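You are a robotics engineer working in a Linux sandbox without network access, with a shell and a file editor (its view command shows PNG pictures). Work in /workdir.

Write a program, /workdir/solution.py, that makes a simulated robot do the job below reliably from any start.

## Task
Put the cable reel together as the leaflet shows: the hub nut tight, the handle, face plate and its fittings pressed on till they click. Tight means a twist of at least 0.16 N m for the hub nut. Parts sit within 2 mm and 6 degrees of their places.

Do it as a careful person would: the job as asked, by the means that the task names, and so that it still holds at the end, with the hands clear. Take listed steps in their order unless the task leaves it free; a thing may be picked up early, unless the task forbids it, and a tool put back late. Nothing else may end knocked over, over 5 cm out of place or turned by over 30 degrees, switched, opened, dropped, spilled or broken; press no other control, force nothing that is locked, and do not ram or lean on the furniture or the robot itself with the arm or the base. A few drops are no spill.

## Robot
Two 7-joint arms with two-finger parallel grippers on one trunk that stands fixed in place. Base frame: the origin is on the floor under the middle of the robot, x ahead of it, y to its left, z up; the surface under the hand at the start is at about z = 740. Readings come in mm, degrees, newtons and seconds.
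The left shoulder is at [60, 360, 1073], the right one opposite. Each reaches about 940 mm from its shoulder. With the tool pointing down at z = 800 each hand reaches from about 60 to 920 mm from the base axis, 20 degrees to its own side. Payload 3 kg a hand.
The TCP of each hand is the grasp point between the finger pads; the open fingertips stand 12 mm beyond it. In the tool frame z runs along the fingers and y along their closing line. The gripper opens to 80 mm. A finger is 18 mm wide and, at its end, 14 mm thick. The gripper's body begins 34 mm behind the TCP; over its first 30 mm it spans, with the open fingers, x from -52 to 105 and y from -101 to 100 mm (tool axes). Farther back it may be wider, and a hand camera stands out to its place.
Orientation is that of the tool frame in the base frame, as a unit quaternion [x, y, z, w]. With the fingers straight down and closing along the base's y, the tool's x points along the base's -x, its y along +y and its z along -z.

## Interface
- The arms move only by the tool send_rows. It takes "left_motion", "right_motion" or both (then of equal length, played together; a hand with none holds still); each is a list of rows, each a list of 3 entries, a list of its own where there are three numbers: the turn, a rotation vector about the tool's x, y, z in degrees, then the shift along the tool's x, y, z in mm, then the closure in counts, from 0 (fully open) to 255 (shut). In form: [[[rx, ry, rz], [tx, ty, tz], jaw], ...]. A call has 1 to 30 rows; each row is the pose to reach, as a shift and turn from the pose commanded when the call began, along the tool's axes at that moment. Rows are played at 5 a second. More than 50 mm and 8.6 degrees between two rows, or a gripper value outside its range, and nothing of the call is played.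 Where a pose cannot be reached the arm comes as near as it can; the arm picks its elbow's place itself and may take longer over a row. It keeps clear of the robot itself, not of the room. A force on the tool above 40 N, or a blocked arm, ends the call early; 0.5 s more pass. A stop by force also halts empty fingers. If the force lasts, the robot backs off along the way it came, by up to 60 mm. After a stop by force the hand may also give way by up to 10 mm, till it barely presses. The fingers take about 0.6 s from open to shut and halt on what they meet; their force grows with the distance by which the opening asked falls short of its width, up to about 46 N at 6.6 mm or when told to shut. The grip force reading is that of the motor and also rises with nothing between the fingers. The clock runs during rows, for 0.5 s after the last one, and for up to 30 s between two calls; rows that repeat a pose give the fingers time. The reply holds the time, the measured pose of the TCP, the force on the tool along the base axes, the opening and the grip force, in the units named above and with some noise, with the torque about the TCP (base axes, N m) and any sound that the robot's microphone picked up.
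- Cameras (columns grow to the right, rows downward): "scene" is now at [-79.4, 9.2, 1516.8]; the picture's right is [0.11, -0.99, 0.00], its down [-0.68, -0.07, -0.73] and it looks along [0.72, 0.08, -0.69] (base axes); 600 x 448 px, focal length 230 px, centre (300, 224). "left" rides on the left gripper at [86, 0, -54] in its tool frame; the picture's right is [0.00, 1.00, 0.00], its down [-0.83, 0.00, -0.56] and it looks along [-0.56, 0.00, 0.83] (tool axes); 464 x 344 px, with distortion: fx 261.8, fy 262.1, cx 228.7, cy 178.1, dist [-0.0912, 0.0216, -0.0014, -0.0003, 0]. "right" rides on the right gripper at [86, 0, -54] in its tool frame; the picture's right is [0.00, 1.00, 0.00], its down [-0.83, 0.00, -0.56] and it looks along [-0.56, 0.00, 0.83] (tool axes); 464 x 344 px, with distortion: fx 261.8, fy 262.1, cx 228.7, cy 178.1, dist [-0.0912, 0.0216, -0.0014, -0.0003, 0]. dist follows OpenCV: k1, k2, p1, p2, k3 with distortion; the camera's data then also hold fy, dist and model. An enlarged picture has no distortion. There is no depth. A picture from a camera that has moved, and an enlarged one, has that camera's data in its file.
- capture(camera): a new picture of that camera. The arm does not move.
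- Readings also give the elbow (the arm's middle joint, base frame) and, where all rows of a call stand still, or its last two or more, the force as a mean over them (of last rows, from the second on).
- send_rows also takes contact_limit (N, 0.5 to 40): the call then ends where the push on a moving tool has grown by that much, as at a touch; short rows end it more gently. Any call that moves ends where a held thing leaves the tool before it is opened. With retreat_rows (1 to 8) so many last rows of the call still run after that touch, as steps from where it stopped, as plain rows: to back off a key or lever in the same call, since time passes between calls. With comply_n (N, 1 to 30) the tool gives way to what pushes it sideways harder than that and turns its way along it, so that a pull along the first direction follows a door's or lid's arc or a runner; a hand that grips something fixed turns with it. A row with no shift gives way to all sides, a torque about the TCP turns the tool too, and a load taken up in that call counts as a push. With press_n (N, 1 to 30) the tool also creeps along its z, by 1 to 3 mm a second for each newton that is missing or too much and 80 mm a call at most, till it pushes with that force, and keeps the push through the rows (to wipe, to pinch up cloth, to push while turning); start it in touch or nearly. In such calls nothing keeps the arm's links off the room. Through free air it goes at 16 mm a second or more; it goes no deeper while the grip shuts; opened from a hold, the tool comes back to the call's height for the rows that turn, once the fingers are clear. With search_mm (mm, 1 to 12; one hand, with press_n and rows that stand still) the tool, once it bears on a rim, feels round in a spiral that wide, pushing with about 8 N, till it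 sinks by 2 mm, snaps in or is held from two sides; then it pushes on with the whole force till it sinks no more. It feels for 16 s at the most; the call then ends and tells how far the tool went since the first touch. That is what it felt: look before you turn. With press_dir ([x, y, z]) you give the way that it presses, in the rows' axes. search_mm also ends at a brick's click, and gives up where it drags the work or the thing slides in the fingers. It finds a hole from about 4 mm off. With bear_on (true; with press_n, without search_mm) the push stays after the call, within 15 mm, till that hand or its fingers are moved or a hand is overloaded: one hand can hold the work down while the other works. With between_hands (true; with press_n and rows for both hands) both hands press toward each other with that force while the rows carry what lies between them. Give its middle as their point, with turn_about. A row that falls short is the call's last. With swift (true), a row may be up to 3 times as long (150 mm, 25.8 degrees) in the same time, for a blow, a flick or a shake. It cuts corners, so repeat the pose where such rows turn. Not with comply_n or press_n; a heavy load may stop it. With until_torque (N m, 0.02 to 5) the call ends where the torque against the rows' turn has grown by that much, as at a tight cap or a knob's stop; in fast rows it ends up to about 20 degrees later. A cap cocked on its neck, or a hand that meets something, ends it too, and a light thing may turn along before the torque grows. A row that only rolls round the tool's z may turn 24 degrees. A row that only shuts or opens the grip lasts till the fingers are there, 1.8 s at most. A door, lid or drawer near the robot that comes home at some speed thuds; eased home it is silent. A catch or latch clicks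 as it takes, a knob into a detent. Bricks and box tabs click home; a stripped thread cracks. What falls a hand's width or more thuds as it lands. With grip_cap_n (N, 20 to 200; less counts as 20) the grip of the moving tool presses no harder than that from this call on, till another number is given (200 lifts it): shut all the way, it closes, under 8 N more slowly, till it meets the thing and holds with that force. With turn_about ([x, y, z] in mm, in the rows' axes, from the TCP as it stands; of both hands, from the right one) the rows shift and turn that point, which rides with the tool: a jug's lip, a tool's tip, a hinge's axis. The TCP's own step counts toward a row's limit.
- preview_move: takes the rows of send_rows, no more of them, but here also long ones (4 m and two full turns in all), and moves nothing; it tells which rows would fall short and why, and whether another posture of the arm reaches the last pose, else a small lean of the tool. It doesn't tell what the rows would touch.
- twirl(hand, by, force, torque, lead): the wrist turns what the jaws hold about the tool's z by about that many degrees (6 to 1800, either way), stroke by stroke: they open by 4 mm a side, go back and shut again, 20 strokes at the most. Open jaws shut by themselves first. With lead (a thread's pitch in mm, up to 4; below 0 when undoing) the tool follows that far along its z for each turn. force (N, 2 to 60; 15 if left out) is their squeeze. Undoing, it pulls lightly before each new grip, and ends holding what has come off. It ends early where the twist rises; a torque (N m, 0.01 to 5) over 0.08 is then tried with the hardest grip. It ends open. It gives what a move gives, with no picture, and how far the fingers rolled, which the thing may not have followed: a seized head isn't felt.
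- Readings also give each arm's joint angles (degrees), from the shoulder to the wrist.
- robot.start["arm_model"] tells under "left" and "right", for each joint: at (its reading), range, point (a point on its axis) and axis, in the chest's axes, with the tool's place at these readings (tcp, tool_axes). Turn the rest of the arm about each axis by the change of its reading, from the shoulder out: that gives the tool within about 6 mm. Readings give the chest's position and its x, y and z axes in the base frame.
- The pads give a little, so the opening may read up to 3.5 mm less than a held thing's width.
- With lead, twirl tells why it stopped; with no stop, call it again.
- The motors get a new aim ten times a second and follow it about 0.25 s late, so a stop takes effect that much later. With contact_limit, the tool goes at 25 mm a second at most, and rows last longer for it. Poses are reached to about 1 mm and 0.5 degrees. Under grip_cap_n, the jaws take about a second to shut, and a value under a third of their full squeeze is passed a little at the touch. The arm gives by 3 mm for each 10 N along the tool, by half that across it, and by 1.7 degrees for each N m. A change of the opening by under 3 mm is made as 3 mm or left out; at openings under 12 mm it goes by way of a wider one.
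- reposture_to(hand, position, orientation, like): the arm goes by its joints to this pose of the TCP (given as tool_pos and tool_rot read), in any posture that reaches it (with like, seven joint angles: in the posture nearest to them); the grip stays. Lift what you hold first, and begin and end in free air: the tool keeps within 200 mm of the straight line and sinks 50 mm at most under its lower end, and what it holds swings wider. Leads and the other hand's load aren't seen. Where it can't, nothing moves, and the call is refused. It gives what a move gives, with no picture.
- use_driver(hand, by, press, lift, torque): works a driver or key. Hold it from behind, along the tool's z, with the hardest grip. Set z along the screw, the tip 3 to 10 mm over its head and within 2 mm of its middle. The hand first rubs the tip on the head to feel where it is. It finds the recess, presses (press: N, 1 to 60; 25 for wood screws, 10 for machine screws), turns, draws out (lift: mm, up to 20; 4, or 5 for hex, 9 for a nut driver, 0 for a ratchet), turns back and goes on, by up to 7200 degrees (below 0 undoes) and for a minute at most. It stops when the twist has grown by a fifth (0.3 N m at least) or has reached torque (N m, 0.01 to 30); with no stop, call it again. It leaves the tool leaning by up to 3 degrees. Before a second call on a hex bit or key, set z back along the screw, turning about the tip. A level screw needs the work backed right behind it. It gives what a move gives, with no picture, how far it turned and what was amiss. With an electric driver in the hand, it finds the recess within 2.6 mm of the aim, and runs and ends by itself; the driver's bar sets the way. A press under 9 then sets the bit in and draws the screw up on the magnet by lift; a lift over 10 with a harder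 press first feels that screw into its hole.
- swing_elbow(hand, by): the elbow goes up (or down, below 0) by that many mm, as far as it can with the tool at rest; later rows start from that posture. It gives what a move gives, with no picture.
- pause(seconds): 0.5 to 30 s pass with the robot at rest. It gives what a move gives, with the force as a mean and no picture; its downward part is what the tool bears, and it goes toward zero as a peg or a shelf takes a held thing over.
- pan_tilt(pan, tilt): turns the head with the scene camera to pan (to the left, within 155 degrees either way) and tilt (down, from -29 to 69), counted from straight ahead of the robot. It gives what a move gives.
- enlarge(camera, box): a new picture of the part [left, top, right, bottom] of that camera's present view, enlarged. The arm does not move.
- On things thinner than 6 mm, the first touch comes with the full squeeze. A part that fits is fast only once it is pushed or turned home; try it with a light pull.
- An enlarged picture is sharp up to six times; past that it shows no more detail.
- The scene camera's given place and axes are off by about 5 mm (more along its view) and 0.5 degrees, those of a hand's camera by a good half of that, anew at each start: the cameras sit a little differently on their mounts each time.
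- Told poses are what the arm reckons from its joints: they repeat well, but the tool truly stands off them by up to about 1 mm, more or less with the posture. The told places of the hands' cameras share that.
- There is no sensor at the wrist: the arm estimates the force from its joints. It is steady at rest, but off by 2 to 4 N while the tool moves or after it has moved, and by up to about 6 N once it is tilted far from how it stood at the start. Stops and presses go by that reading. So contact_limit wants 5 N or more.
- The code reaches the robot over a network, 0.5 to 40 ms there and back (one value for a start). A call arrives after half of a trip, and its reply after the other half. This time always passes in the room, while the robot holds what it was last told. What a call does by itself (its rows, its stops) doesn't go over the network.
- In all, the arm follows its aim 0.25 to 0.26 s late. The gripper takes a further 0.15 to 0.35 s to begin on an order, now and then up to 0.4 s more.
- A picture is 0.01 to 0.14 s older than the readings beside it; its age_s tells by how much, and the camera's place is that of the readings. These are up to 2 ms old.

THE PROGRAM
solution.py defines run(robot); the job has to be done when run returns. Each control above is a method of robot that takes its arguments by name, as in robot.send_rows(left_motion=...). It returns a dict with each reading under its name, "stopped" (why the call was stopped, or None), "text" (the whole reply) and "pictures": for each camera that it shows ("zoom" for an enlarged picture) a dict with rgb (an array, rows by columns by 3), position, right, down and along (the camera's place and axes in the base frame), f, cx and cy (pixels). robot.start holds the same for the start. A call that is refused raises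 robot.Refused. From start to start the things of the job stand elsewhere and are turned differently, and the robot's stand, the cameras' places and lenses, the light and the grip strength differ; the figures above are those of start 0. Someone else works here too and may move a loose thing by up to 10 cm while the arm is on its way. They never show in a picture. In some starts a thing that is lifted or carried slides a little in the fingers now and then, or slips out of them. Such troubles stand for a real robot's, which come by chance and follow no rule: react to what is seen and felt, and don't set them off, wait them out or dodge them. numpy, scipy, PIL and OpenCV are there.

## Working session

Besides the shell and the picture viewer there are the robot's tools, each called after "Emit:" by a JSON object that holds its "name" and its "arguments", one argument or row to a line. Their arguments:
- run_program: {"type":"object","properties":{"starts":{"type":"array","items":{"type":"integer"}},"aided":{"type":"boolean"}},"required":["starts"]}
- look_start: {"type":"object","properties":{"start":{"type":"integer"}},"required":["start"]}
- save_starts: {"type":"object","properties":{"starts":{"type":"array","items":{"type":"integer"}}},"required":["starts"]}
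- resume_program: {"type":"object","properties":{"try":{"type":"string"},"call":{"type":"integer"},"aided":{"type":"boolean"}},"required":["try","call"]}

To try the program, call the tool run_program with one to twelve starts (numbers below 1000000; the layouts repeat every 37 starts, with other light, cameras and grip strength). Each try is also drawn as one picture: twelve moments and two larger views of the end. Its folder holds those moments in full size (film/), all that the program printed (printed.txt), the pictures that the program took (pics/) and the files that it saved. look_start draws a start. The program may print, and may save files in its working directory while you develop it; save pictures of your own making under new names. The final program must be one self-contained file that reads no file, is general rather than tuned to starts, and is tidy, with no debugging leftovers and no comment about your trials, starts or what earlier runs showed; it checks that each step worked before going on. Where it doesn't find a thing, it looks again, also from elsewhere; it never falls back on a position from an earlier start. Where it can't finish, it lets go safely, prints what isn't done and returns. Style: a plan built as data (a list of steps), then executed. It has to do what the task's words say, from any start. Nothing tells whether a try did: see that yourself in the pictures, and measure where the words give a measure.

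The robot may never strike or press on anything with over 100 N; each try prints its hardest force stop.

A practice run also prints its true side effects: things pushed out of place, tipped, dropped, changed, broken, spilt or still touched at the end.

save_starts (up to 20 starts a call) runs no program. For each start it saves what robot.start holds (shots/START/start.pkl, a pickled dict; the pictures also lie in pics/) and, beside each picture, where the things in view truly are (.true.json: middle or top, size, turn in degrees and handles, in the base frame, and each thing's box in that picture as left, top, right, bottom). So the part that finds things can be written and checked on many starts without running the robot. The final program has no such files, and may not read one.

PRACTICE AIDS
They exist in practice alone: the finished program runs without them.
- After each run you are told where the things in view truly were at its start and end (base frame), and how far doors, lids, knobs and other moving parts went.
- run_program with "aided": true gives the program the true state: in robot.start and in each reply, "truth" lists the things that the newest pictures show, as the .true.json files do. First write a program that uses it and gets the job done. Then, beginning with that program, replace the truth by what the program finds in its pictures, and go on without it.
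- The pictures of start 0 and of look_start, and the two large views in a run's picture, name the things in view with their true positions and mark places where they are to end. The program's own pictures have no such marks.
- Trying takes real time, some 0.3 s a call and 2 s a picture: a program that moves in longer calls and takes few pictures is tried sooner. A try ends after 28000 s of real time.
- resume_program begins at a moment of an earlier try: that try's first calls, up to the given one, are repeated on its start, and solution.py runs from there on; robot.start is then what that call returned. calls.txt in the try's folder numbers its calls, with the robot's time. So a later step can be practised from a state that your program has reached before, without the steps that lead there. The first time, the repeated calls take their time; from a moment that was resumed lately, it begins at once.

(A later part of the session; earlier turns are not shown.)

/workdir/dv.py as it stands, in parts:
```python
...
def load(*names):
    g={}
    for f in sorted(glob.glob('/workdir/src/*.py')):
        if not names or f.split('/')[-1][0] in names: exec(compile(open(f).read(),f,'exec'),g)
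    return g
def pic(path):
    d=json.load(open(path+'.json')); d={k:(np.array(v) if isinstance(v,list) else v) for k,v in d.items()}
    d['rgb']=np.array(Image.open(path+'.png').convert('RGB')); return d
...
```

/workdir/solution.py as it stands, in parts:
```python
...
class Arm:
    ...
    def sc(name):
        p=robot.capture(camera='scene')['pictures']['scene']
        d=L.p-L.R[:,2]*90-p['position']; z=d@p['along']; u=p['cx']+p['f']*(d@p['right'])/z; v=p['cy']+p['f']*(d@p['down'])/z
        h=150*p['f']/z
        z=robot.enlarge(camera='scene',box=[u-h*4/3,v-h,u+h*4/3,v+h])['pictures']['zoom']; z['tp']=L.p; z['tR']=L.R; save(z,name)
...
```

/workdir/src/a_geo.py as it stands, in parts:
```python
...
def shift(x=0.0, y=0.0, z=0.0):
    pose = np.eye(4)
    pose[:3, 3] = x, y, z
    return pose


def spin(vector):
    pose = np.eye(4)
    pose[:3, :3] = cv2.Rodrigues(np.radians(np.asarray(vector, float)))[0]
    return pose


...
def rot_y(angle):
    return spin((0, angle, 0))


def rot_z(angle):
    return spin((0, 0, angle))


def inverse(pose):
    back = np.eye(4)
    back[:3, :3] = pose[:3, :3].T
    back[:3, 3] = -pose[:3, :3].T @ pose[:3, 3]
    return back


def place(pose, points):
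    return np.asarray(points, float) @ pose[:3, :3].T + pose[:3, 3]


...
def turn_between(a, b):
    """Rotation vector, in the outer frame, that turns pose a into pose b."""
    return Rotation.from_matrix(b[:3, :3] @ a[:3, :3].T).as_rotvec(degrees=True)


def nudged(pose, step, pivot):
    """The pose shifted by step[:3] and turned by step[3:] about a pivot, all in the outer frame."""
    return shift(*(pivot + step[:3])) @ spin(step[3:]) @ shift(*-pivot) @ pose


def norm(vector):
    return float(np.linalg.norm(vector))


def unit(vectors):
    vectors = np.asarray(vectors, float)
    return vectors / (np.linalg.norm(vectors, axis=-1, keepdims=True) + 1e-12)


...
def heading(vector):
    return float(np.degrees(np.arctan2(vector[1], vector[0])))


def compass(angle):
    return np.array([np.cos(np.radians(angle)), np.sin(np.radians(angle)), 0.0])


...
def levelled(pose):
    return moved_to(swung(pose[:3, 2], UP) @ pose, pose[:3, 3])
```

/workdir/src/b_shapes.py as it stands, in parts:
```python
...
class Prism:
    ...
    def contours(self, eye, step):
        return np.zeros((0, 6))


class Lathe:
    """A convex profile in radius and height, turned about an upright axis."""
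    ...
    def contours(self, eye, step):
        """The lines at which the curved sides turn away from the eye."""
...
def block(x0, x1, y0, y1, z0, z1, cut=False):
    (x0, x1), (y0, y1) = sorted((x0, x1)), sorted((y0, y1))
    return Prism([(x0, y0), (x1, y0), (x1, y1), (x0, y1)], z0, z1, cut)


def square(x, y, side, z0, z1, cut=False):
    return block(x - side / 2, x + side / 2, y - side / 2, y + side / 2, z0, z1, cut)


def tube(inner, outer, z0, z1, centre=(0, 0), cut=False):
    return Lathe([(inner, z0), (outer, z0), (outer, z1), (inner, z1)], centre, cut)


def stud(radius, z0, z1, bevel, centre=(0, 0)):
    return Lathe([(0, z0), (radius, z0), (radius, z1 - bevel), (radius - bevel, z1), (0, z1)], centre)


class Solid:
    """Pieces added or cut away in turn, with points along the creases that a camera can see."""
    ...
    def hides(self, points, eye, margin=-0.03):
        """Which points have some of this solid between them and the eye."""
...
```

View /workdir/w/m.png

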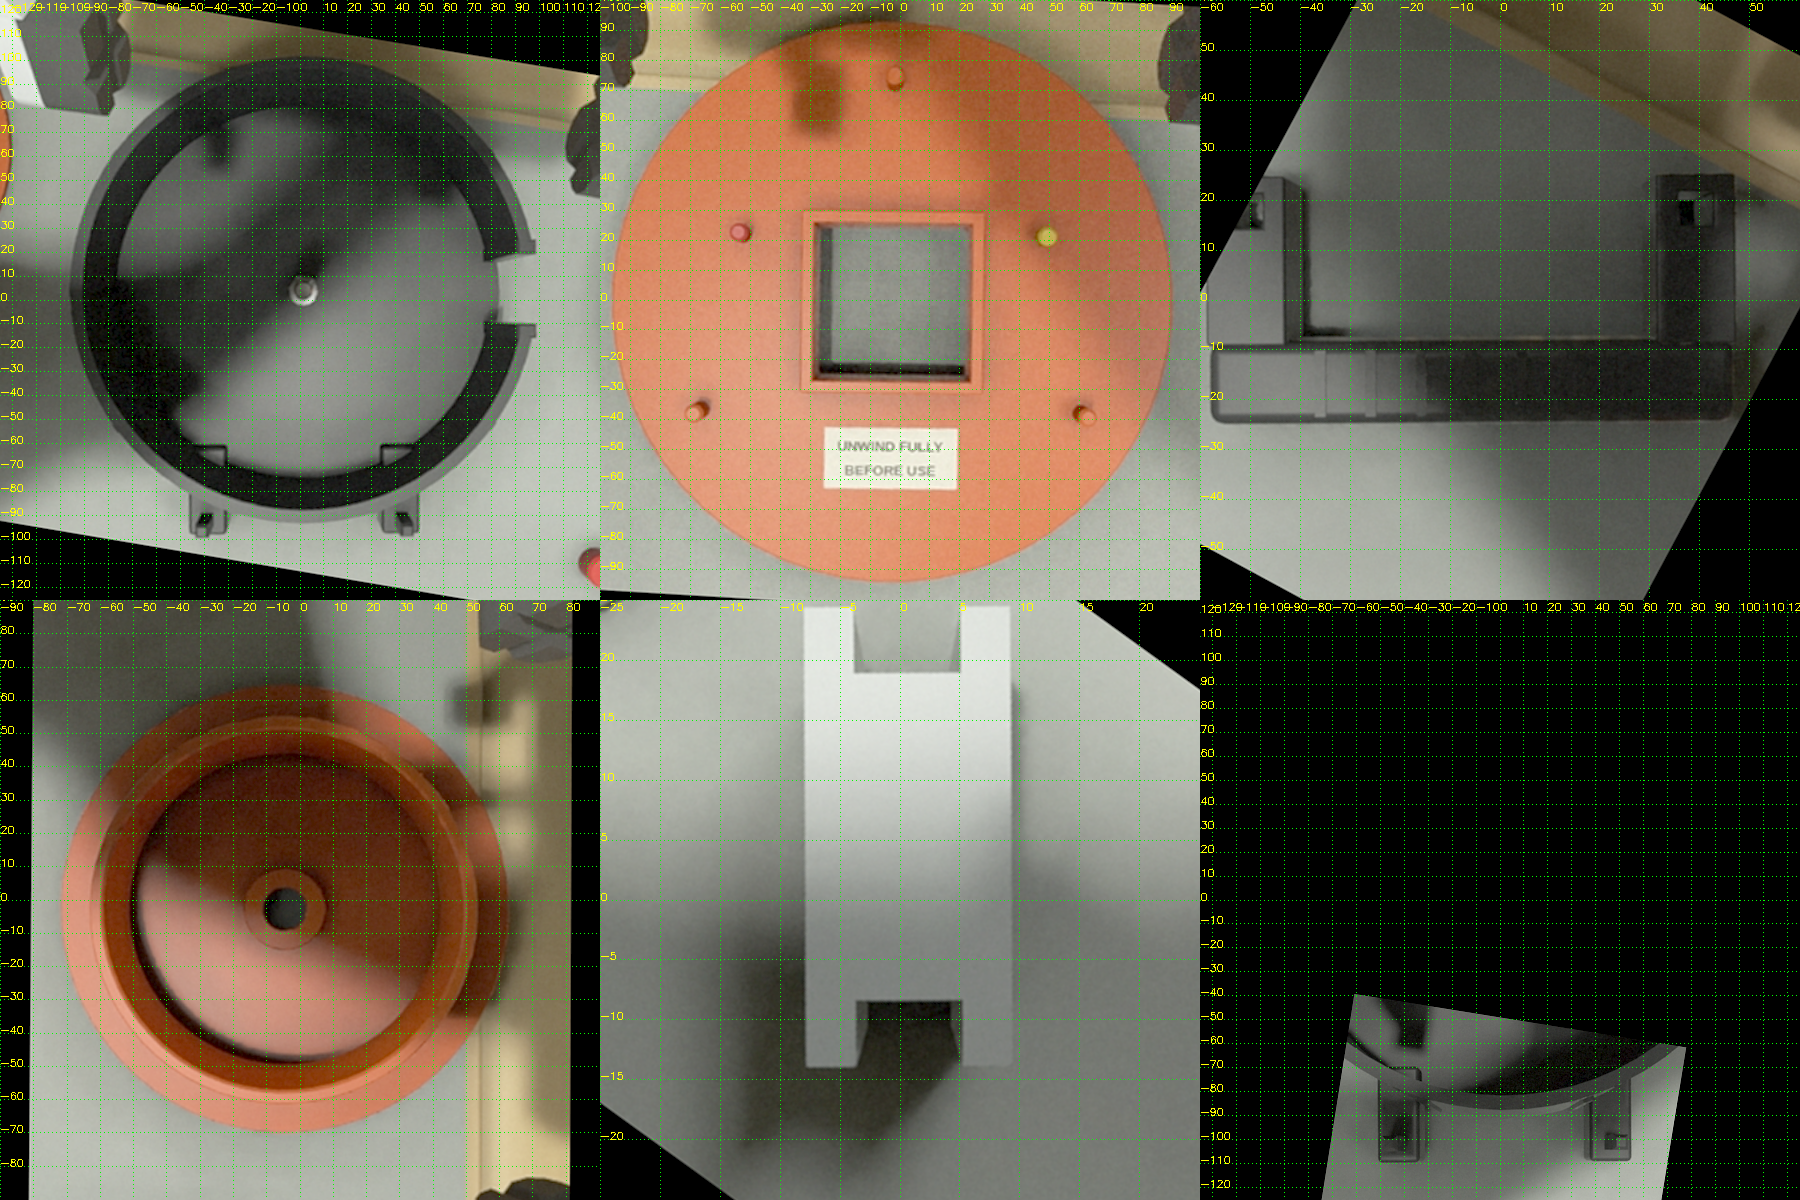

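```bash
cd /workdir; cat > src/d_vision.py <<'EOF'


# ---------------------------------------------------------------- fitting solids to pictures

class View:
    """An undistorted picture, its camera's pose and the known things that stand in its way."""

    def __init__(self, picture, pose, blockers=()):
        self.rgb, self.pose, self.blockers = picture["rgb"], pose, list(blockers)
        self.f, self.centre = picture["f"], np.array([picture["cx"], picture["cy"]]) - 0.5
        self.size = np.array(self.rgb.shape[1::-1])
        self.smooth = cv2.GaussianBlur(self.rgb.astype(np.float32), (0, 0), 0.9)
        grey = self.smooth.mean(2)
        self.grain = float(np.percentile(abs(grey[:, 2:] - grey[:, :-2])[::3, ::3], 40)) + 0.05

    @property
    def eye(self):
        return self.pose[:3, 3]

    def project(self, points):
        local = (np.asarray(points, float) - self.eye) @ self.pose[:3, :3]
        depth = np.maximum(local[..., 2], 1.0)
        return self.centre + self.f * local[..., :2] / depth[..., None], depth

    def ray(self, pixels):
        flat = (np.asarray(pixels, float) - self.centre) / self.f
        return np.concatenate([flat, np.ones(flat.shape[:-1] + (1,))], -1) @ self.pose[:3, :3].T

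    def on_level(self, pixels, z):
        rays = self.ray(pixels)
        return self.eye + rays * ((z - self.eye[2]) / np.minimum(rays[..., 2:], -1e-3))

    def sample(self, pixels, image=None):
        pixels = pixels.astype(np.float32)
        return cv2.remap(self.smooth if image is None else image, pixels[..., 0], pixels[..., 1],
                         cv2.INTER_LINEAR, borderMode=cv2.BORDER_REPLICATE)

    def sees(self, points):
        pixels, _ = self.project(points)
        seen = ((pixels > 4) & (pixels < self.size - 5)).all(1)
        for solid, pose in self.blockers:
            back = inverse(pose)
            seen[seen] = ~solid.hides(place(back, points[seen]), place(back, self.eye), margin=0.4)
        return seen

    def outline(self, solid, pose):
        """The solid's visible edge points in its own frame, their pixels and the normals there."""
        eye = place(inverse(pose), self.eye)
        edges = solid.outline(eye)
        edges = edges[self.sees(place(pose, edges[:, :3]))]
        edges = edges[~solid.hides(edges[:, :3], eye)]
        pixels, depth = self.project(place(pose, edges[:, :3]))
        tangents = self.project(place(pose, edges[:, :3] + 0.1 * edges[:, 3:]))[0] - pixels
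        long = np.linalg.norm(tangents, axis=1) > 0.02 * self.f / depth
        return edges[long, :3], pixels[long], unit(tangents[long]) @ np.array([[0.0, 1], [-1, 0]])

    def edges_near(self, pixels, normals, reach):
        """Offsets along the normals, and strengths from 0 to 1, of the picture's edges within reach."""
        steps = np.arange(-reach - 4, reach + 5)
        tangents = normals @ np.array([[0.0, -1], [1, 0]])
        grid = pixels[:, None] + steps[:, None] * normals[:, None]
        colour = np.mean([self.sample(grid + k * tangents[:, None]) for k in (-3, -1.5, 0, 1.5, 3)], 0)
        change = colour[:, 2:] - colour[:, :-2]
        light = change.mean(2)
        slope = np.sqrt(light ** 2 + 0.5 * change.var(2))
        before, here, after = slope[:, 2:-4], slope[:, 3:-3], slope[:, 4:-2]
        rise = here - 0.8 * np.minimum(slope[:, :-6], slope[:, 6:])
        clear = rise / (2.5 * self.grain + 0.008 * colour[:, 4:-4].mean(2))
        strength = np.where((here >= before) & (here > after), np.clip(clear, 0, 1e3) ** 2, 0)
        offsets = steps[4:-4] + 0.5 * (before - after) / np.minimum(before - 2 * here + after, -1e-6)
        return np.clip(offsets, -reach - 1, reach + 1), np.clip((strength - 0.5) / (strength + 2.5), 0, 1)


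@dataclass
class Fit:
    pose: np.ndarray
    score: float = 0.0      # share of the expected edge points that lie on an edge of the picture
    points: int = 0


def fit(solid, pose, views, slack, reach, anchor=None):
    """Move the solid until its edges lie on the pictures' edges.

    slack: how far it may lie from the anchor (three shifts, three turns); reach: first search width in mm.
    """
    anchor = pose if anchor is None else anchor
    stiffness = 1 / np.asarray(slack, float) ** 2
    scales = [view.f / view.project(place(pose, solid.middle))[1] for view in views]
    result = Fit(pose)
    for share in (1.0, 0.45, 0.2, 0.0):
        found = []
        for view, scale in zip(views, scales):
            points, pixels, normals = view.outline(solid, pose)
            if len(points):
                width = max(share * reach * scale, 2.0)
                offsets, strength = view.edges_near(pixels, normals, int(width) + 1)
                found.append((view, points, normals, (pixels * normals).sum(1)[:, None] + offsets, strength, width))
        if not found:
            return result
        for narrowing in (0.6, 0.5, 0.4, 0.33, 0.27):
            pivot, hits = place(pose, solid.middle), []
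            away = np.r_[pivot - place(anchor, solid.middle), turn_between(anchor, pose)]
            matrix, pull = np.diag(stiffness), -stiffness * away
            for view, points, normals, lines, strength, width in found:
                world = place(pose, points)
                pixels, depth = view.project(world)
                gaps, spread = lines - (pixels * normals).sum(1)[:, None], max(narrowing * width, 0.9)
                liking = strength * np.exp(-0.5 * (gaps / spread) ** 2)
                total = liking.sum(1)
                gap, weight = (liking * gaps).sum(1) / (total + 1e-9), total / (total + 0.15) * 0.3 / spread ** 2
                outward = ((pixels - view.centre) * normals).sum(1, keepdims=True)
                by_shift = np.c_[view.f * normals, -outward] / depth[:, None] @ view.pose[:3, :3].T
                rows = np.c_[by_shift, np.radians(np.cross(world - pivot, by_shift))]
                matrix, pull = matrix + rows.T * weight @ rows, pull + rows.T @ (weight * gap)
                hits.append((strength * np.exp(-0.5 * (gaps / 1.2) ** 2)).max(1))
            pose = nudged(pose, 1.3 * np.linalg.solve(matrix, pull), pivot)
        hits = np.concatenate(hits)
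        result = Fit(pose, float(hits.mean()), len(hits))
    return result
EOF
cat >> dv.py <<'EOF'
def campose(d):
    P=np.eye(4); M=np.c_[d['right'],d['down'],d['along']]; U,_,Vt=np.linalg.svd(M); P[:3,:3]=U@Vt; P[:3,3]=d['position']; return P
def draw(view,items,gamma=0.55,scale=1.0):
    im=(255*(view.rgb/255.)**gamma).astype('uint8')
    if scale!=1: im=cv2.resize(im,None,fx=scale,fy=scale,interpolation=cv2.INTER_CUBIC)
    for solid,pose in items:
        pts,px,n=view.outline(solid,pose)
        if not len(px): continue
        o,s=view.edges_near(px,n,3); hit=(s*np.exp(-0.5*(o/1.2)**2)).max(1)
        for p,h in zip(px,hit):
            q=((p+0.5)*scale-0.5)*16
            cv2.circle(im,(int(q[0]),int(q[1])),10,(0,255,0) if h>0.4 else (255,0,255),-1,cv2.LINE_AA,4)
    return im
EOF
cat > dims.py <<'EOF'
from dv import *
globals().update(load('a','b','d'))
import pickle,os
def shell(d):
    P=[tube(d['ri'],d['ro'],0,d['h']),block(70,100,-d['gap']-1,d['gap']+1,d['fl'],60,True),tube(0,d['ri']+1,0,d['fl']),
       stud(d['ra'],0,d['ha'],0.01),stud(d['rs'],0,d['hs'],d['bs'])]
    for s in (-1,1):
        P+=[block(d['rx0'],d['rx1'],s*d['gap'],s*d['ry1'],0,d['h']),block(s*d['lx0'],s*d['lx1'],d['ly0'],d['ly1'],0,d['lh']),square(s*d['px'],d['py'],d['ps'],0,d['ph'])]
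    return P
def handle(d):
    P=[block(-d['bx'],d['bx'],-25,d['by'],0,d['bh'])]
    for s in (-1,1): P+=[block(s*d['ax0'],s*d['ax1'],-20,d['ay'],0,d['ah']),square(s*d['hx'],d['hy'],d['hs'],-1,30,True)]
    return P
def guide(d):
    return [block(-d['x'],d['x'],-d['y'],d['y'],0,d['h'])]+[block(-d['gx'],d['gx'],s*d['gy'],s*30,-1,60,True) for s in (-1,1)]
def washer(d):
    ri,ro,h,b,c=d['ri'],d['ro'],d['h'],d['b'],d['c']
    return [Lathe([(ri+b,0),(ro-c,0),(ro,c),(ro,h-c),(ro-c,h),(ri+b,h),(ri,h-b),(ri,b)])]
def drum(d):
    return [tube(d['hole'],d['rf'],0,d['hf']),tube(d['ri'],d['ro'],0,d['h']),tube(d['hole']+.01,d['rh'],0,d['hh'])]
def plate(d):
    P=[tube(0,d['r'],0,d['h']),square(0,0,d['fo'],1,d['fh']),square(0,0,d['fi'],-1,40,True)]
    for a in (90,210,330): P.append(stud(d['pr'],1,d['ph'],0.5,d['pR']*compass(a)[:2]))
    for s in (-1,1): P.append(stud(d['cr'],1,d['ch'],0.5,(s*d['cx'],d['cy'])))
    P.append(block(-d['lx'],d['lx'],d['ly0'],d['ly1'],1,d['h']+0.3))
    return P
def socket(d):
    P=[square(0,0,d['w'],d['z'],d['h']),square(0,0,d['b'],0,d['z']+1),block(-d['ex'],d['ex'],d['ey0'],d['ey1'],d['h']-3,40,True)]
    for s in (-1,1): P.append(block(s*d['lx0'],s*d['lx1'],d['ly0'],d['ly1'],d['h']-3,40,True))
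    return P
def cap(d): return [stud(d['r'],0,d['h'],d['b'])]
def peg(d): return [stud(d['r'],0,d['h'],d['b']),tube(0,d['hole'],-1,12,cut=True)]
def nut(d):
    b=d['b'];return [Lathe([(d['ri']+b,0),(d['r'],0),(d['r'],d['h']),(d['ri']+b,d['h']),(d['ri'],d['h']-b),(d['ri'],b)])]
D=dict(shell=dict(ri=87,ro=92,h=52,gap=14,fl=4,ra=7,ha=32,rs=4,hs=48,bs=1,rx0=86,rx1=94,ry1=19,lx0=37,lx1=53,ly0=-120,ly1=-76,lh=18,px=45,py=-112,ps=6,ph=32),
 handle=dict(bx=53,by=-9,bh=18,ax0=37,ax1=53,ay=25,ah=18,hx=45,hy=18,hs=6.8),
 guide=dict(x=8.5,y=19,h=43,gx=4.5,gy=13.6),washer=dict(ri=7.5,ro=18,h=8,b=1,c=0.5),
 drum=dict(hole=7.5,rf=78,hf=4,ri=53,ro=57,h=38,rh=14,hh=14),
 plate=dict(r=94,h=17,fo=58,fh=25,fi=51,pr=3,ph=27,pR=72,cr=3,ch=23,cx=50,cy=22,lx=22,ly0=-62,ly1=-42),
 socket=dict(w=59,z=18,h=25,b=50,ex=2.5,ey0=7,ey1=16,lx0=7.5,lx1=15,ly0=-14,ly1=-9),cap=dict(r=8,h=11,b=1.2),peg=dict(r=7,h=24,b=1.2,hole=3.4),nut=dict(r=15.5,h=15,ri=4.2,b=1))
R='runs/005_start11/';Q='runs/004_start11/'
def at(x,y,z,yaw): return shift(x,y,z)@rot_z(yaw)
def lying(x,y,z,a): return shift(x,y,z)@rot_z(a)@rot_y(90)@shift(0,0,-12)
O=dict(shell=('shell',at(616,31,749,-81)@shift(0,13,0),'left',[R+n for n in 'shell0 shell1 shell2 shell3 slot0 slot1 slot2 lug0 lug1 lug2 axle0 axle1'.split()],2.5),
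 handle=('handle',at(445,363,749,28),'left',[Q+f'handle{k}' for k in range(4)],1.2),
 guide=('guide',at(416,223,749,126),'left',[Q+f'guide{k}' for k in range(5)],1.2),
 washer=('washer',at(407,165,749,0),'left',[R+f'washer{k}' for k in range(2)],1.2),
 drum=('drum',at(660,262,749,0),'left',[R+f'drum{k}' for k in range(2)],3),
 plate=('plate',at(653,-207,749,-87),'right',[R+f'plate{k}' for k in range(3)],2),
 socket=('socket',at(430,-34,749,-90),'right',[R+f'socket{k}' for k in range(3)],1.2),
 cap=('cap',at(516,-130,749,0),'right',[R+f'cap{k}' for k in range(2)],1),
 lens=('cap',at(527,-251,749,0),'right',[R+f'lens{k}' for k in range(2)],1),
 peg=('peg',lying(597,-356,756,70),'right',[R+f'peg{k}' for k in range(4)],1),
 pegb=('peg',lying(407,-391,747,-5),'right',[R+f'pegb{k}' for k in range(4)],1))
CAM=dict(left=np.zeros(6),right=np.zeros(6))
def corr(c): return shift(*c[:3])@spin(c[3:])
POSE={k:v[1] for k,v in O.items()}
if os.path.exists('w/dims.pkl'):
    D2,POSE,CAM=pickle.load(open('w/dims.pkl','rb'))
    for k in D: D[k].update({a:b for a,b in D2[k].items() if a in D[k]})
def views(name): return [View(pic(f),campose(pic(f))@corr(CAM[O[name][2]])) for f in O[name][3]]
def solid(name,d=None):
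    k=O[name][0]; return Solid(globals()[k](d or D[k]),O[name][4])
def keep(): pickle.dump((D,POSE,CAM),open('w/dims.pkl','wb'))
EOF
cat > /tmp/a.py <<'EOF'
import sys; sys.path.insert(0,'/workdir')
from dims import *
import time
ims=[]
for n in O:
    S=solid(n); out=[]
    for v in views(n):
        t=time.time()
        best=max((fit(S,shift(dx,dy,0)@POSE[n],[v],[5,5,.3,.1,.1,1 if n!='peg' else 10],3) for dx in(-5,0,5) for dy in (-5,0,5)),key=lambda f:f.score)
        out.append(f"{np.round(best.pose[:2,3]-POSE[n][:2,3],1)}{best.score:.2f}")
        if len(out)<=2: ims.append(draw(v,[(S,best.pose)],scale=.8))
    print(n,len(S.creases),round((time.time()-t)/9,2),' '.join(out))
grid(ims[:20],5)
EOF
python3 /tmp/a.py
```

```text
shell 1152 0.03 [-4.9 -3.2]0.43 [-5.9 -4.2]0.41 [-9.2  4. ]0.54 [-2.4  5.6]0.59 [-6.8  1.9]0.81 [-5.2 -1.4]0.42 [-5.1 -2.9]0.40 [-1.  -1.8]0.28 [-5.6 -2.1]0.36 [-0.8  4.9]0.31 [-5.4 -2.8]0.27 [-7.8 -3.4]0.35
handle 894 0.02 [-5.  -1.8]0.41 [-5.4 -2.1]0.53 [-3.9  0.9]0.51 [-0.5 -5.6]0.42
guide 448 0.01 [-4.5 -2.8]0.55 [-4.6 -2.5]0.82 [-4.5  1.6]0.66 [0.3 3.8]0.69 [-0.1 -4.9]0.58
washer 536 0.02 [-4.3 -2.7]0.79 [-4.9 -2.7]0.72
drum 633 0.02 [-4.8 -2.8]0.52 [-4.5 -2.7]0.59
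plate 994 0.03 [0.6 2.7]0.59 [-1.9 -1.5]0.61 [-0.6  2.8]0.77
socket 750 0.01 [0.8 2.2]0.73 [-1.4 -0.7]0.71 [-0.3  2.1]0.94
cap 142 0.01 [0.5 2.1]0.70 [-0.3  2.5]0.97
lens 142 0.01 [0.1 1.9]0.73 [-0.3  2.5]0.97
peg 143 0.01 [0.4 2. ]0.70 [-1.4 -1.9]0.76 [-0.5  2. ]0.75 [3.4 1.6]0.63
pegb 143 0.01 [0.  2.8]0.78 [-1.7 -1.2]0.66 [-0.7  2.8]0.81 [3.6 1.9]0.66
```

View /workdir/w/m.png

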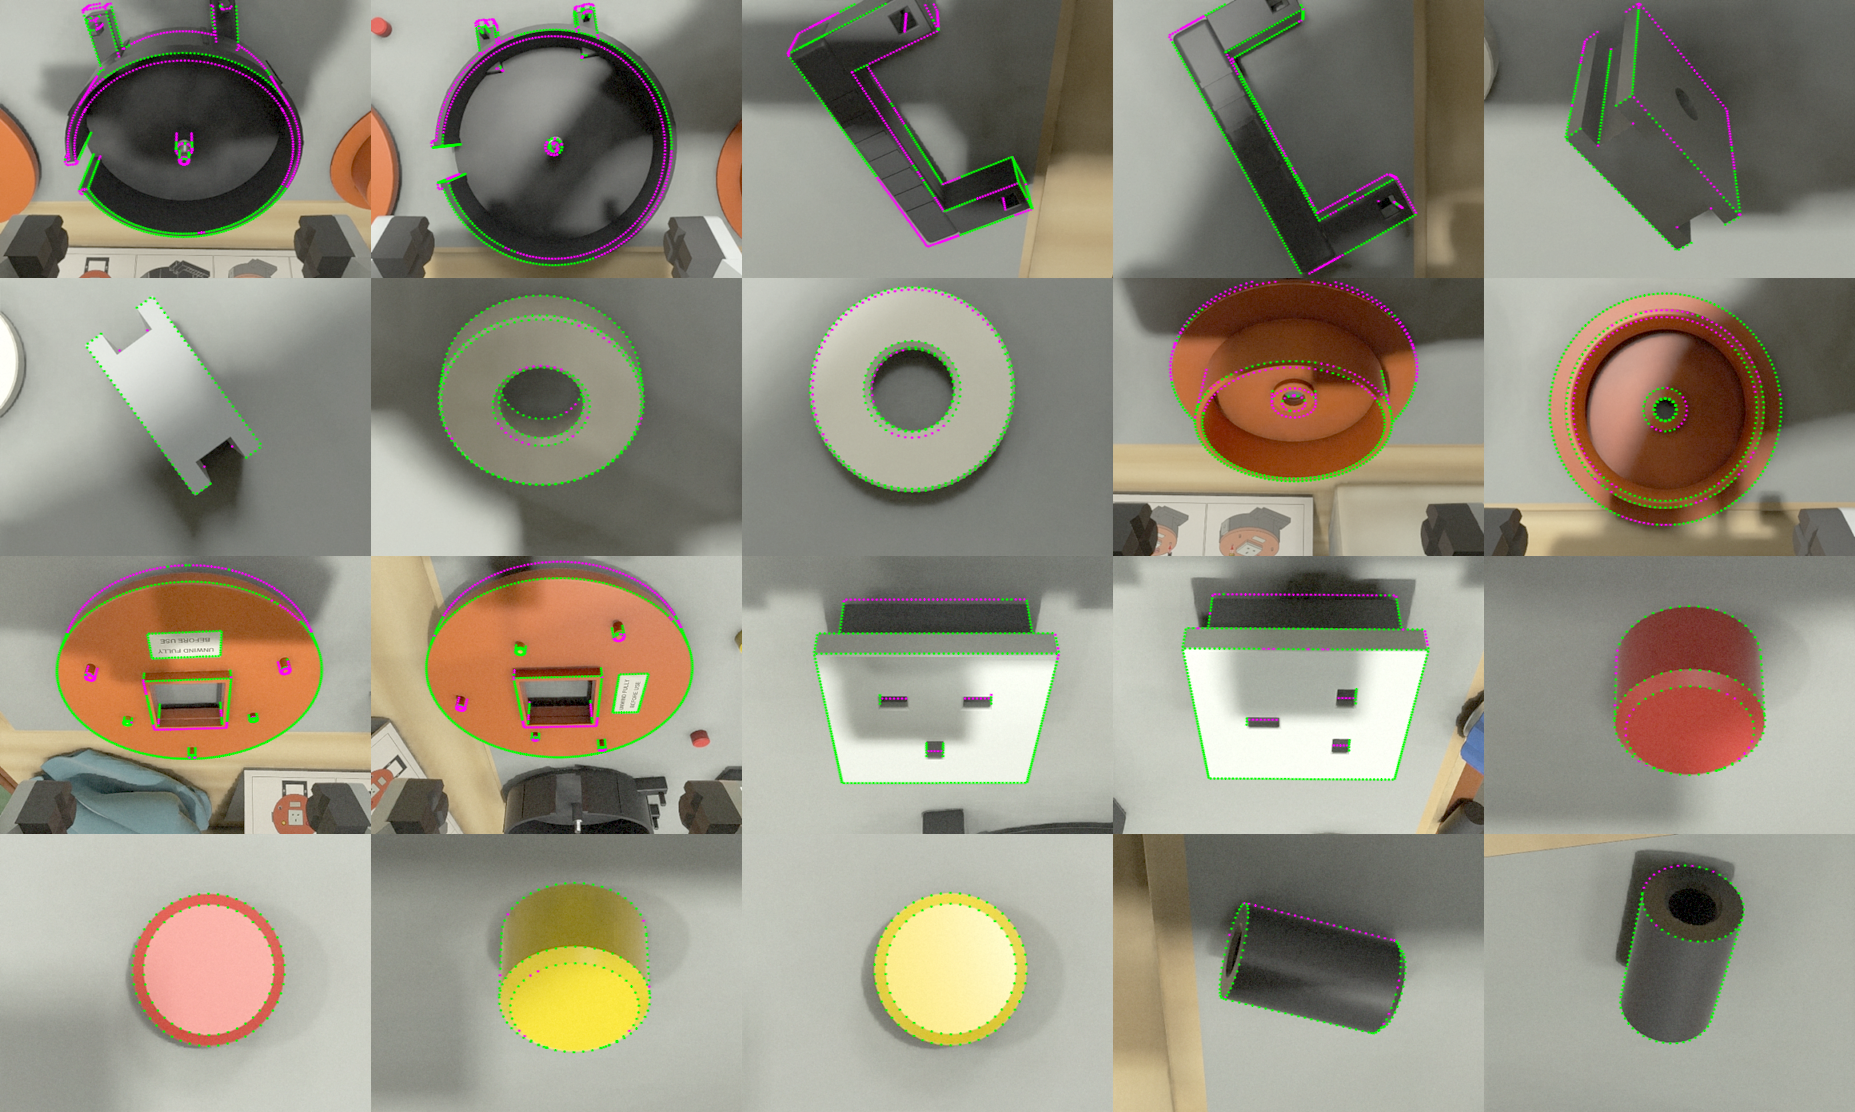

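```bash
cd /workdir; python3 - <<'EOF'
import re
s=open('dims.py').read()
a=s.index('def shell(d)'); b=s.index('D=dict(')
s=s[:a]+'''def shell(d):
    P=[tube(d['ri'],d['ro'],0,d['h']),block(70,100,-d['gap'],d['gap'],d['fl'],60,True),tube(0,d['ri'],0,d['fl']),
       stud(d['ra'],d['fl'],d['ha'],d['ba']),stud(d['rs'],d['ha'],d['hs'],d['bs'])]
    for s in (-1,1):
        P+=[block(d['rx0'],d['rx1'],s*d['gap'],s*d['ry1'],0,d['h']),block(s*d['lx0'],s*d['lx1'],d['ly0'],d['ly1'],0,d['lh']),square(s*d['px'],d['py'],d['ps'],d['lh'],d['ph'])]
    return P
def handle(d):
    P=[block(-d['bx'],d['bx'],-25,d['by'],0,d['bh'])]
    for s in (-1,1): P+=[block(s*d['ax0'],s*d['ax1'],d['by'],d['ay'],0,d['ah']),square(s*d['hx'],d['hy'],d['hs'],0,d['ah'],True)]
    return P
def guide(d):
    return [block(-d['x'],d['x'],-d['y'],d['y'],0,d['h'])]+[block(-d['gx'],d['gx'],s*d['gy'],s*d['y'],0,d['h'],True) for s in (-1,1)]
def washer(d):
    ri,ro,h,b,c=d['ri'],d['ro'],d['h'],d['b'],d['c']
    return [Lathe([(ri+b,0),(ro-c,0),(ro,c),(ro,h-c),(ro-c,h),(ri+b,h),(ri,h-b),(ri,b)])]
def drum(d):
    return [tube(d['hole'],d['rf'],0,d['hf']),tube(d['ri'],d['ro'],d['hf'],d['h']),tube(d['hole'],d['rh'],d['hf'],d['hh'])]
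def plate(d):
    P=[tube(0,d['r'],d['z'],d['h']),tube(0,d['rs'],0,d['z']),square(0,0,d['fo'],d['h'],d['fh']),square(0,0,d['fi'],0,d['fh'],True)]
    for a in (90,210,330): P.append(stud(d['pr'],d['h'],d['ph'],0.5,d['pR']*compass(a)[:2]))
    for s in (-1,1): P.append(stud(d['cr'],d['h'],d['ch'],0.5,(s*d['cx'],d['cy'])))
    P.append(block(-d['lx'],d['lx'],d['ly0'],d['ly1'],1,d['h']+0.3))
    return P
def socket(d):
    P=[square(0,0,d['w'],d['z'],d['h']),square(0,0,d['b'],0,d['z']),block(-d['ex'],d['ex'],d['ey0'],d['ey1'],d['z'],d['h'],True)]
    for s in (-1,1): P.append(block(s*d['lx0'],s*d['lx1'],d['ly0'],d['ly1'],d['z'],d['h'],True))
    return P
def cap(d): return [stud(d['r'],0,d['h'],d['b'])]
def peg(d): return [stud(d['r'],0,d['h'],d['b']),tube(0,d['hole'],0,12,cut=True)]
def nut(d):
    b=d['b'];return [Lathe([(d['ri']+b,0),(d['r'],0),(d['r'],d['h']),(d['ri']+b,d['h']),(d['ri'],d['h']-b),(d['ri'],b)])]
'''+s[b:]
s=s.replace("ri=87,ro=92,h=52","ba=0.7,ri=89,ro=94,h=53").replace("ha=32,rs=4,hs=48","ha=30,rs=4,hs=45").replace("rx0=86,rx1=94","rx0=88,rx1=96").replace("hh=14","hh=9").replace("plate=dict(r=94,","plate=dict(z=6,rs=88,r=94,").replace("ly0=-120,ly1=-76,lh=18,px=45,py=-112","ly0=-114,ly1=-74,lh=18,px=45,py=-107").replace("shift(0,13,0)","shift(0,10,0)")
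s=s.replace("CAM=dict(left=np.zeros(6),right=np.zeros(6))","CAM=dict(left=np.array([2.5,4,0,0,0,0.]),right=np.array([-2.3,0,0,0,0,0.]))")
s+='''
def raw(kind,d,step,eye):
    P=globals()[kind](d); return np.vstack([p.edges(step) for p in P]+[p.contours(eye,step) for p in P])
def bundle(names,reach,fixed=(),dimsig=1.0):
    idx={};n=0
    def slot(key,k):
        nonlocal n
        if key not in idx: idx[key]=np.arange(n,n+k); n+=k
        return idx[key]
    rows=[];sc={}
    for name in names:
        kind,_,hand,files,step=O[name]; S=solid(name); keys=list(D[kind]); pose=POSE[name]
        for f,v in zip(files,views(name)):
            if f in VIEWERR: v.pose=v.pose@corr(VIEWERR[f])
            eye=place(inverse(pose),v.eye); pts,px,nr=v.outline(S,pose)
            if not len(pts): continue
            base=raw(kind,D[kind],step,eye)
            from scipy.spatial import cKDTree
            ii=cKDTree(base[:,:3]).query(pts)[1]
            scale=v.f/v.project(place(pose,S.middle))[1]; w=max(reach*scale,2)
            o,st=v.edges_near(px,nr,int(w)+1); lk=st*np.exp(-0.5*(o/(0.5*w))**2); j=lk.argmax(1); ar=np.arange(len(j)); gap=o[ar,j]; wt=lk[ar,j]/(lk[ar,j]+.2)/(1+(gap/(0.4*w))**2)
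            sc.setdefault(name,[]).append(round(float((st*np.exp(-0.5*(o/1.2)**2)).max(1).mean()),2))
            def res(P,X,cam=None):
                old=v.pose
                if cam is not None: v.pose=old@corr(cam)
                r=((v.project(place(P,X))[0]-px)*nr).sum(1); v.pose=old; return r/1e-3
            J={}
            E=np.eye(6)*1e-3
            Jc=np.array([res(pose,pts,e) for e in E]).T
            blocks=[(slot(('cam',hand),6),Jc),(slot(('view',f),6),Jc),(slot(('pose',name),6),np.array([res(nudged(pose,e,pose[:3,3]),pts) for e in E]).T)]
            Jd=[]
            for k in keys:
                d=dict(D[kind]); d[k]+=1e-3; q=raw(kind,d,step,eye)
                Jd.append(res(pose,q[ii,:3]) if q.shape==base.shape and (kind,k) not in fixed else 0*gap)
            blocks.append((slot(('dim',kind),len(keys)),np.array(Jd).T))
            rows.append((np.concatenate([b[0] for b in blocks]),np.hstack([b[1] for b in blocks]),gap,wt*0.3))
    H=np.zeros((n,n));g=np.zeros(n)
    for ii,J,r,w in rows: H[np.ix_(ii,ii)]+=J.T*w@J; g[ii]+=J.T@(w*r)
    for (k,name),ii in idx.items():
        if k=='cam': s=np.array([4,4,4,.4,.4,.4]); cur=CAM[name]
        elif k=='view': s=np.array([.3,.3,.3,.04,.04,.04]); cur=VIEWERR.get(name,np.zeros(6))
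        elif k=='dim': s=np.full(len(ii),dimsig); cur=0
        else:
            P=POSE[name]; flat='peg' not in name
            s=np.array([3,3,.4 if flat else 3,.05 if flat else 3,.05 if flat else 3,3]); cur=np.r_[0,0,P[2,3]-749,turn_between(levelled(P),P)[:2],0] if flat else 0
        H[ii,ii]+=1/s**2; g[ii]-=cur/s**2
    x=np.linalg.solve(H,g)
    for (k,name),ii in idx.items():
        if k=='cam': CAM[name]=CAM[name]+x[ii]
        elif k=='view': VIEWERR[name]=VIEWERR.get(name,np.zeros(6))+x[ii]
        elif k=='dim':
            for kk,dx in zip(list(D[name]),x[ii]): D[name][kk]+=float(dx)
        else: POSE[name]=nudged(POSE[name],x[ii],POSE[name][:3,3])
    return sc
VIEWERR={}
'''
open('dims.py','w').write(s)
EOF
cat > /tmp/a.py <<'EOF'
import sys; sys.path.insert(0,'/workdir')
from dims import *
small=['guide','washer','socket','cap','lens','peg','pegb']
for r in [3,2,2,1.5,1,1,.7,.5,.4]: sc=bundle(small,r,dimsig=.05 if r>1 else 1)
print(sc,CAM)
for r in [4,3,3,2,2,2,1.5,1.5,1,1,1,.7,.7,.5,.4]: sc=bundle(list(O),r,dimsig=.5)
print(sc,CAM)
for k in D: print(k,{a:round(b,2) for a,b in D[k].items()})
for k in POSE: print(k,np.round(POSE[k][:3,3],1),round(heading(POSE[k][:3,0]),1))
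keep()
ims=[]
for n,ks in dict(shell=[0,1,4,5,7,8,9,10],handle=[0,2],drum=[0],plate=[0]).items():
    V=views(n)
    for k in ks:
        v=V[k]; v.pose=v.pose@corr(VIEWERR[O[n][3][k]]); ims.append(draw(v,[(solid(n),POSE[n])]))
grid(ims,4)
EOF
time python3 /tmp/a.py
```

```text
{'guide': [0.68, 0.9, 0.83, 0.82, 0.73], 'washer': [0.8, 0.89], 'socket': [0.84, 0.84, 0.92], 'cap': [0.76, 0.97], 'lens': [0.8, 0.97], 'peg': [0.65, 0.61, 0.6, 0.56], 'pegb': [0.72, 0.52, 0.63, 0.47]} {'left': array([ 2.04620986,  4.10131965, -2.98844558,  0.06537318,  0.00949554,
       -0.10091669]), 'right': array([-1.68718546,  0.91265907, -3.24725489, -0.22819281, -0.28269496,
       -0.44025155])}Traceback (most recent call last):
  File "/tmp/a.py", line 6, in <module>
    for r in [4,3,3,2,2,2,1.5,1.5,1,1,1,.7,.7,.5,.4]: sc=bundle(list(O),r,dimsig=.5)
                                                         ~~~~~~^^^^^^^^^^^^^^^^^^^^^
  File "/workdir/dims.py", line 76, in bundle
    kind,_,hand,files,step=O[name]; S=solid(name); keys=list(D[kind]); pose=POSE[name]
                                      ~~~~~^^^^^^
  File "/workdir/dims.py", line 63, in solid
    k=O[name][0]; return Solid(globals()[k](d or D[k]),O[name][4])
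                         ~~~~~^^^^^^^^^^^^^^^^^^^^^^^^^^^^^^^^^^^^
  File "/workdir/src/b_shapes.py", line 102, in __init__
    self.low, self.high = self.creases[:, :3].min(0), self.creases[:, :3].max(0)
                          ~~~~~~~~~~~~~~~~~~~~~~~^^^
    return umr_minimum(a, axis, None, out, keepdims, initial, where)
ValueError: zero-size array to reduction operation minimum which has no identity

real	0m9.627s
user	0m9.742s
sys	0m0.115s
```

View /workdir/w/m.png

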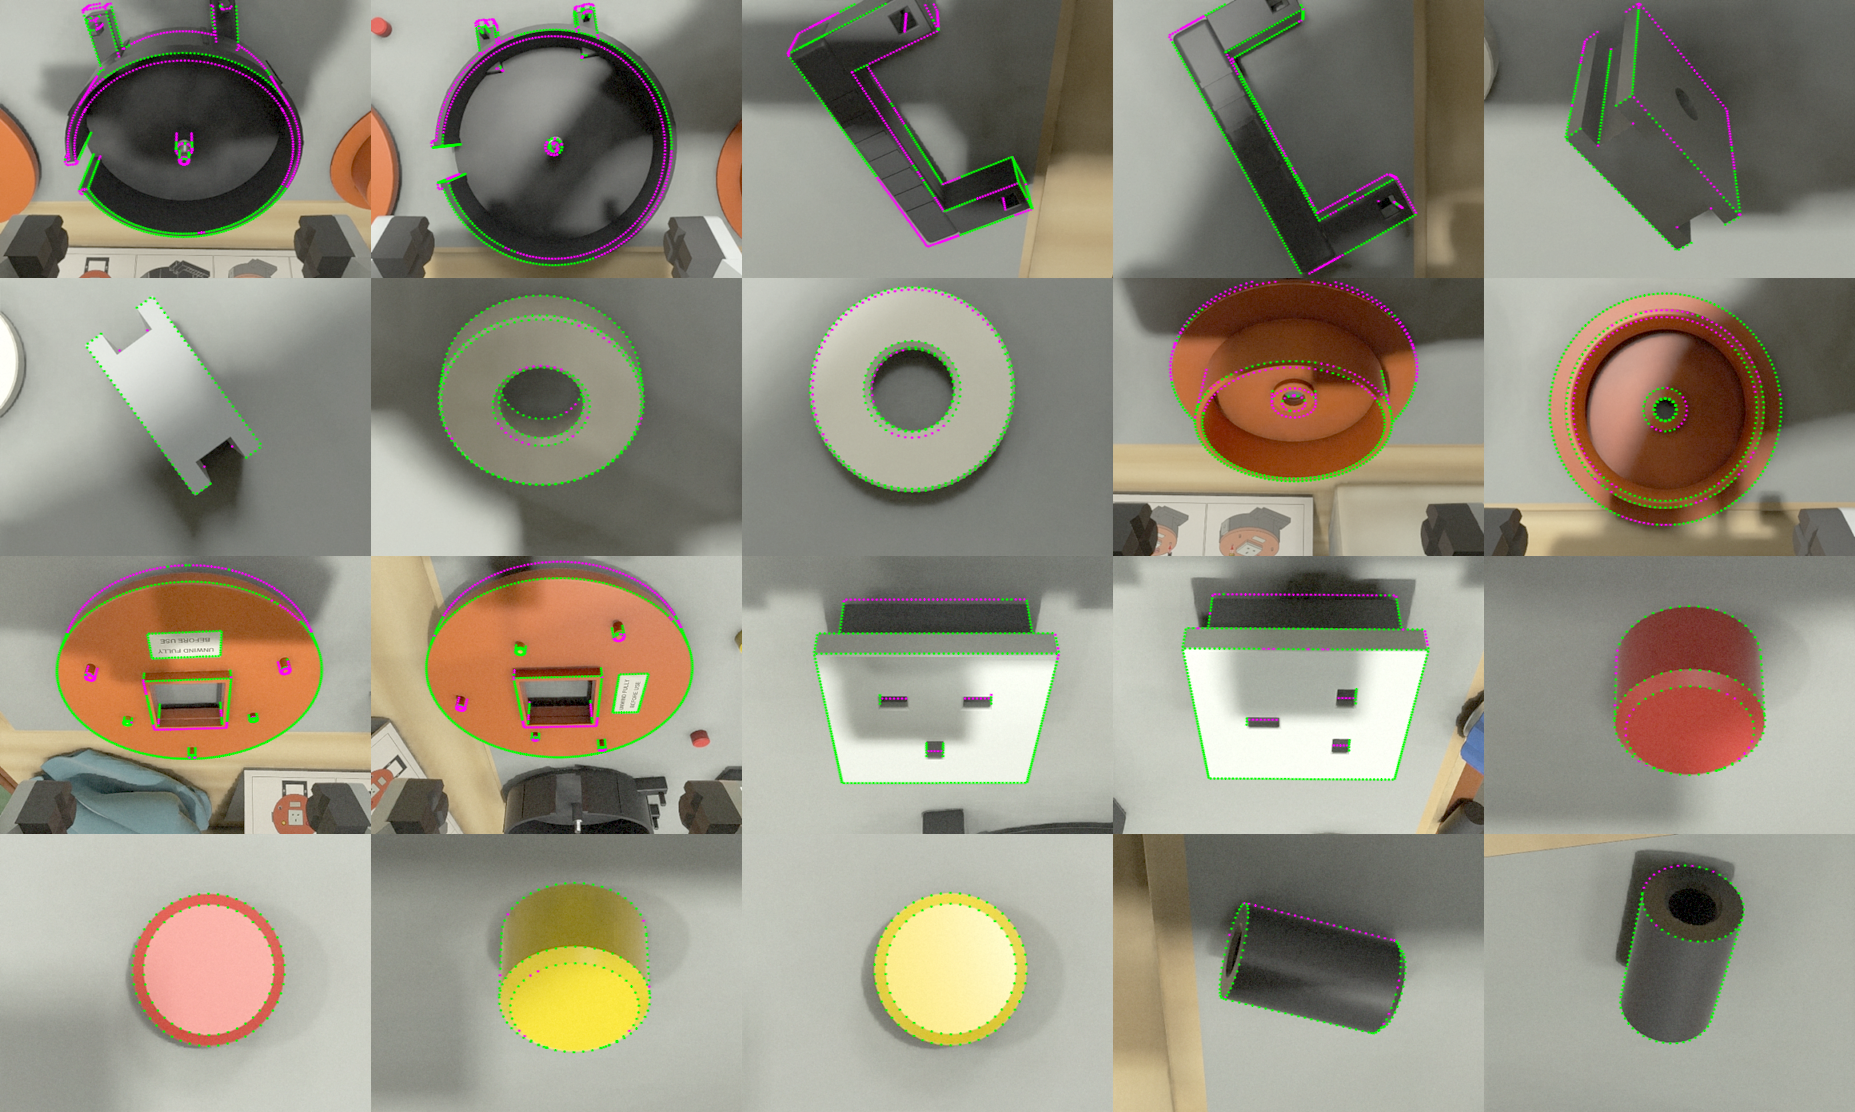

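```bash
cd /workdir; sed -i "s/for kk,dx in zip(list(D\[name\]),x\[ii\]): D\[name\]\[kk\]+=float(dx)/for kk,dx in zip(list(D[name]),x[ii]): D[name][kk]=D[name][kk]+float(dx) if D[name][kk]<0 else max(0.2,D[name][kk]+float(dx))/" dims.py
python3 - <<'EOF'
s=open('/tmp/a.py').read()
s=s.replace("for r in [4,3,3,2,2,2,1.5,1.5,1,1,1,.7,.7,.5,.4]: sc=bundle(list(O),r,dimsig=.5)","""FX=[(k,a) for k in D for a in D[k] if abs(D[k][a])<7.6]
for r in [4,3,3,2,2,2,1.5,1.5]: sc=bundle(['shell','handle','drum','plate'],r,FX,dimsig=.5)
for r in [1.5,1,1,1,.7,.7,.5,.4,.4]: sc=bundle(list(O),r,dimsig=.5)""")
open('/tmp/a.py','w').write(s)
EOF
time python3 /tmp/a.py
```

```text
{'guide': [0.68, 0.9, 0.83, 0.82, 0.73], 'washer': [0.74, 0.75], 'socket': [0.84, 0.85, 0.92], 'cap': [0.76, 0.97], 'lens': [0.8, 0.97], 'peg': [0.65, 0.63, 0.59, 0.5], 'pegb': [0.73, 0.47, 0.59, 0.48]} {'left': array([ 2.06577671e+00,  4.10571942e+00, -2.68899679e+00,  8.30425179e-02,
        8.16058225e-04, -9.25982584e-02]), 'right': array([-1.67450215,  1.05089079, -3.09133467, -0.17985271, -0.28554185,
       -0.42101105])}
{'shell': [0.72, 0.72, 0.69, 0.65, 0.64, 0.68, 0.63, 0.59, 0.66, 0.67, 0.6, 0.62], 'handle': [0.6, 0.62, 0.68, 0.58], 'guide': [0.68, 0.9, 0.83, 0.82, 0.73], 'washer': [0.7, 0.76], 'drum': [0.73, 0.72], 'plate': [0.73, 0.72, 0.77], 'socket': [0.87, 0.86, 0.93], 'cap': [0.75, 0.97], 'lens': [0.8, 0.97], 'peg': [0.67, 0.63, 0.59, 0.49], 'pegb': [0.75, 0.48, 0.56, 0.5]} {'left': array([ 1.9606126 ,  4.33830289,  0.92644576,  0.17542172, -0.06033562,
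       -0.05123549]), 'right': array([-1.56106514,  1.17452355, -2.38460231, -0.1247224 , -0.35240273,
       -0.31991996])}
shell {'ba': 0.23, 'ri': 88.92, 'ro': 93.94, 'h': 50.74, 'gap': 14.07, 'fl': 6.9, 'ra': 6.94, 'ha': 30.02, 'rs': 3.92, 'hs': 43.91, 'bs': 0.99, 'rx0': 85.96, 'rx1': 93.92, 'ry1': 19.98, 'lx0': 35.99, 'lx1': 53.58, 'ly0': -112.79, 'ly1': -73.64, 'lh': 14.45, 'px': 45.19, 'py': -105.08, 'ps': 5.91, 'ph': 29.28}
handle {'bx': 52.31, 'by': -9.32, 'bh': 16.2, 'ax0': 37.08, 'ax1': 52.86, 'ay': 24.26, 'ah': 17.12, 'hx': 45.09, 'hy': 17.31, 'hs': 6.94}
guide {'x': 8.52, 'y': 19.01, 'h': 42.08, 'gx': 4.45, 'gy': 13.56}
washer {'ri': 7.45, 'ro': 17.99, 'h': 7.27, 'b': 0.97, 'c': 0.2}
drum {'hole': 7.42, 'rf': 77.4, 'hf': 4.67, 'ri': 53.9, 'ro': 57.84, 'h': 36.82, 'rh': 13.69, 'hh': 8.82}
plate {'z': 6.14, 'rs': 88.0, 'r': 94.67, 'h': 16.23, 'fo': 58.88, 'fh': 24.3, 'fi': 52.15, 'pr': 2.97, 'ph': 25.48, 'pR': 74.04, 'cr': 2.85, 'ch': 23.26, 'cx': 50.68, 'cy': 22.29, 'lx': 22.44, 'ly0': -62.85, 'ly1': -42.33}
socket {'w': 59.5, 'z': 16.15, 'h': 23.56, 'b': 50.6, 'ex': 2.58, 'ey0': 6.66, 'ey1': 15.81, 'lx0': 7.38, 'lx1': 15.13, 'ly0': -13.94, 'ly1': -8.7}
cap {'r': 8.09, 'h': 11.0, 'b': 1.22}
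peg {'r': 7.01, 'h': 23.97, 'b': 0.32, 'hole': 3.9}
nut {'r': 15.5, 'h': 15, 'ri': 4.2, 'b': 1}
shell [624.3  32.  750.7] -80.6
handle [443.8 362.7 749.5] 28.4
guide [415.5 222.2 749.6] 126.4
washer [406.3 164.1 749.3] 0.0
drum [659.3 260.9 749.2] -0.4
plate [ 654.3 -207.4  749.5] -87.4
socket [431.3 -34.2 749.7] -89.9
cap [ 517.4 -130.3  749. ] 0.0
lens [ 528.2 -251.3  749.2] -0.0
peg [ 594.1 -368.1  756. ] -112.4
pegb [ 396.  -390.   747.2] 175.5
real	0m44.327s
user	0m45.767s
sys	0m0.254s
```

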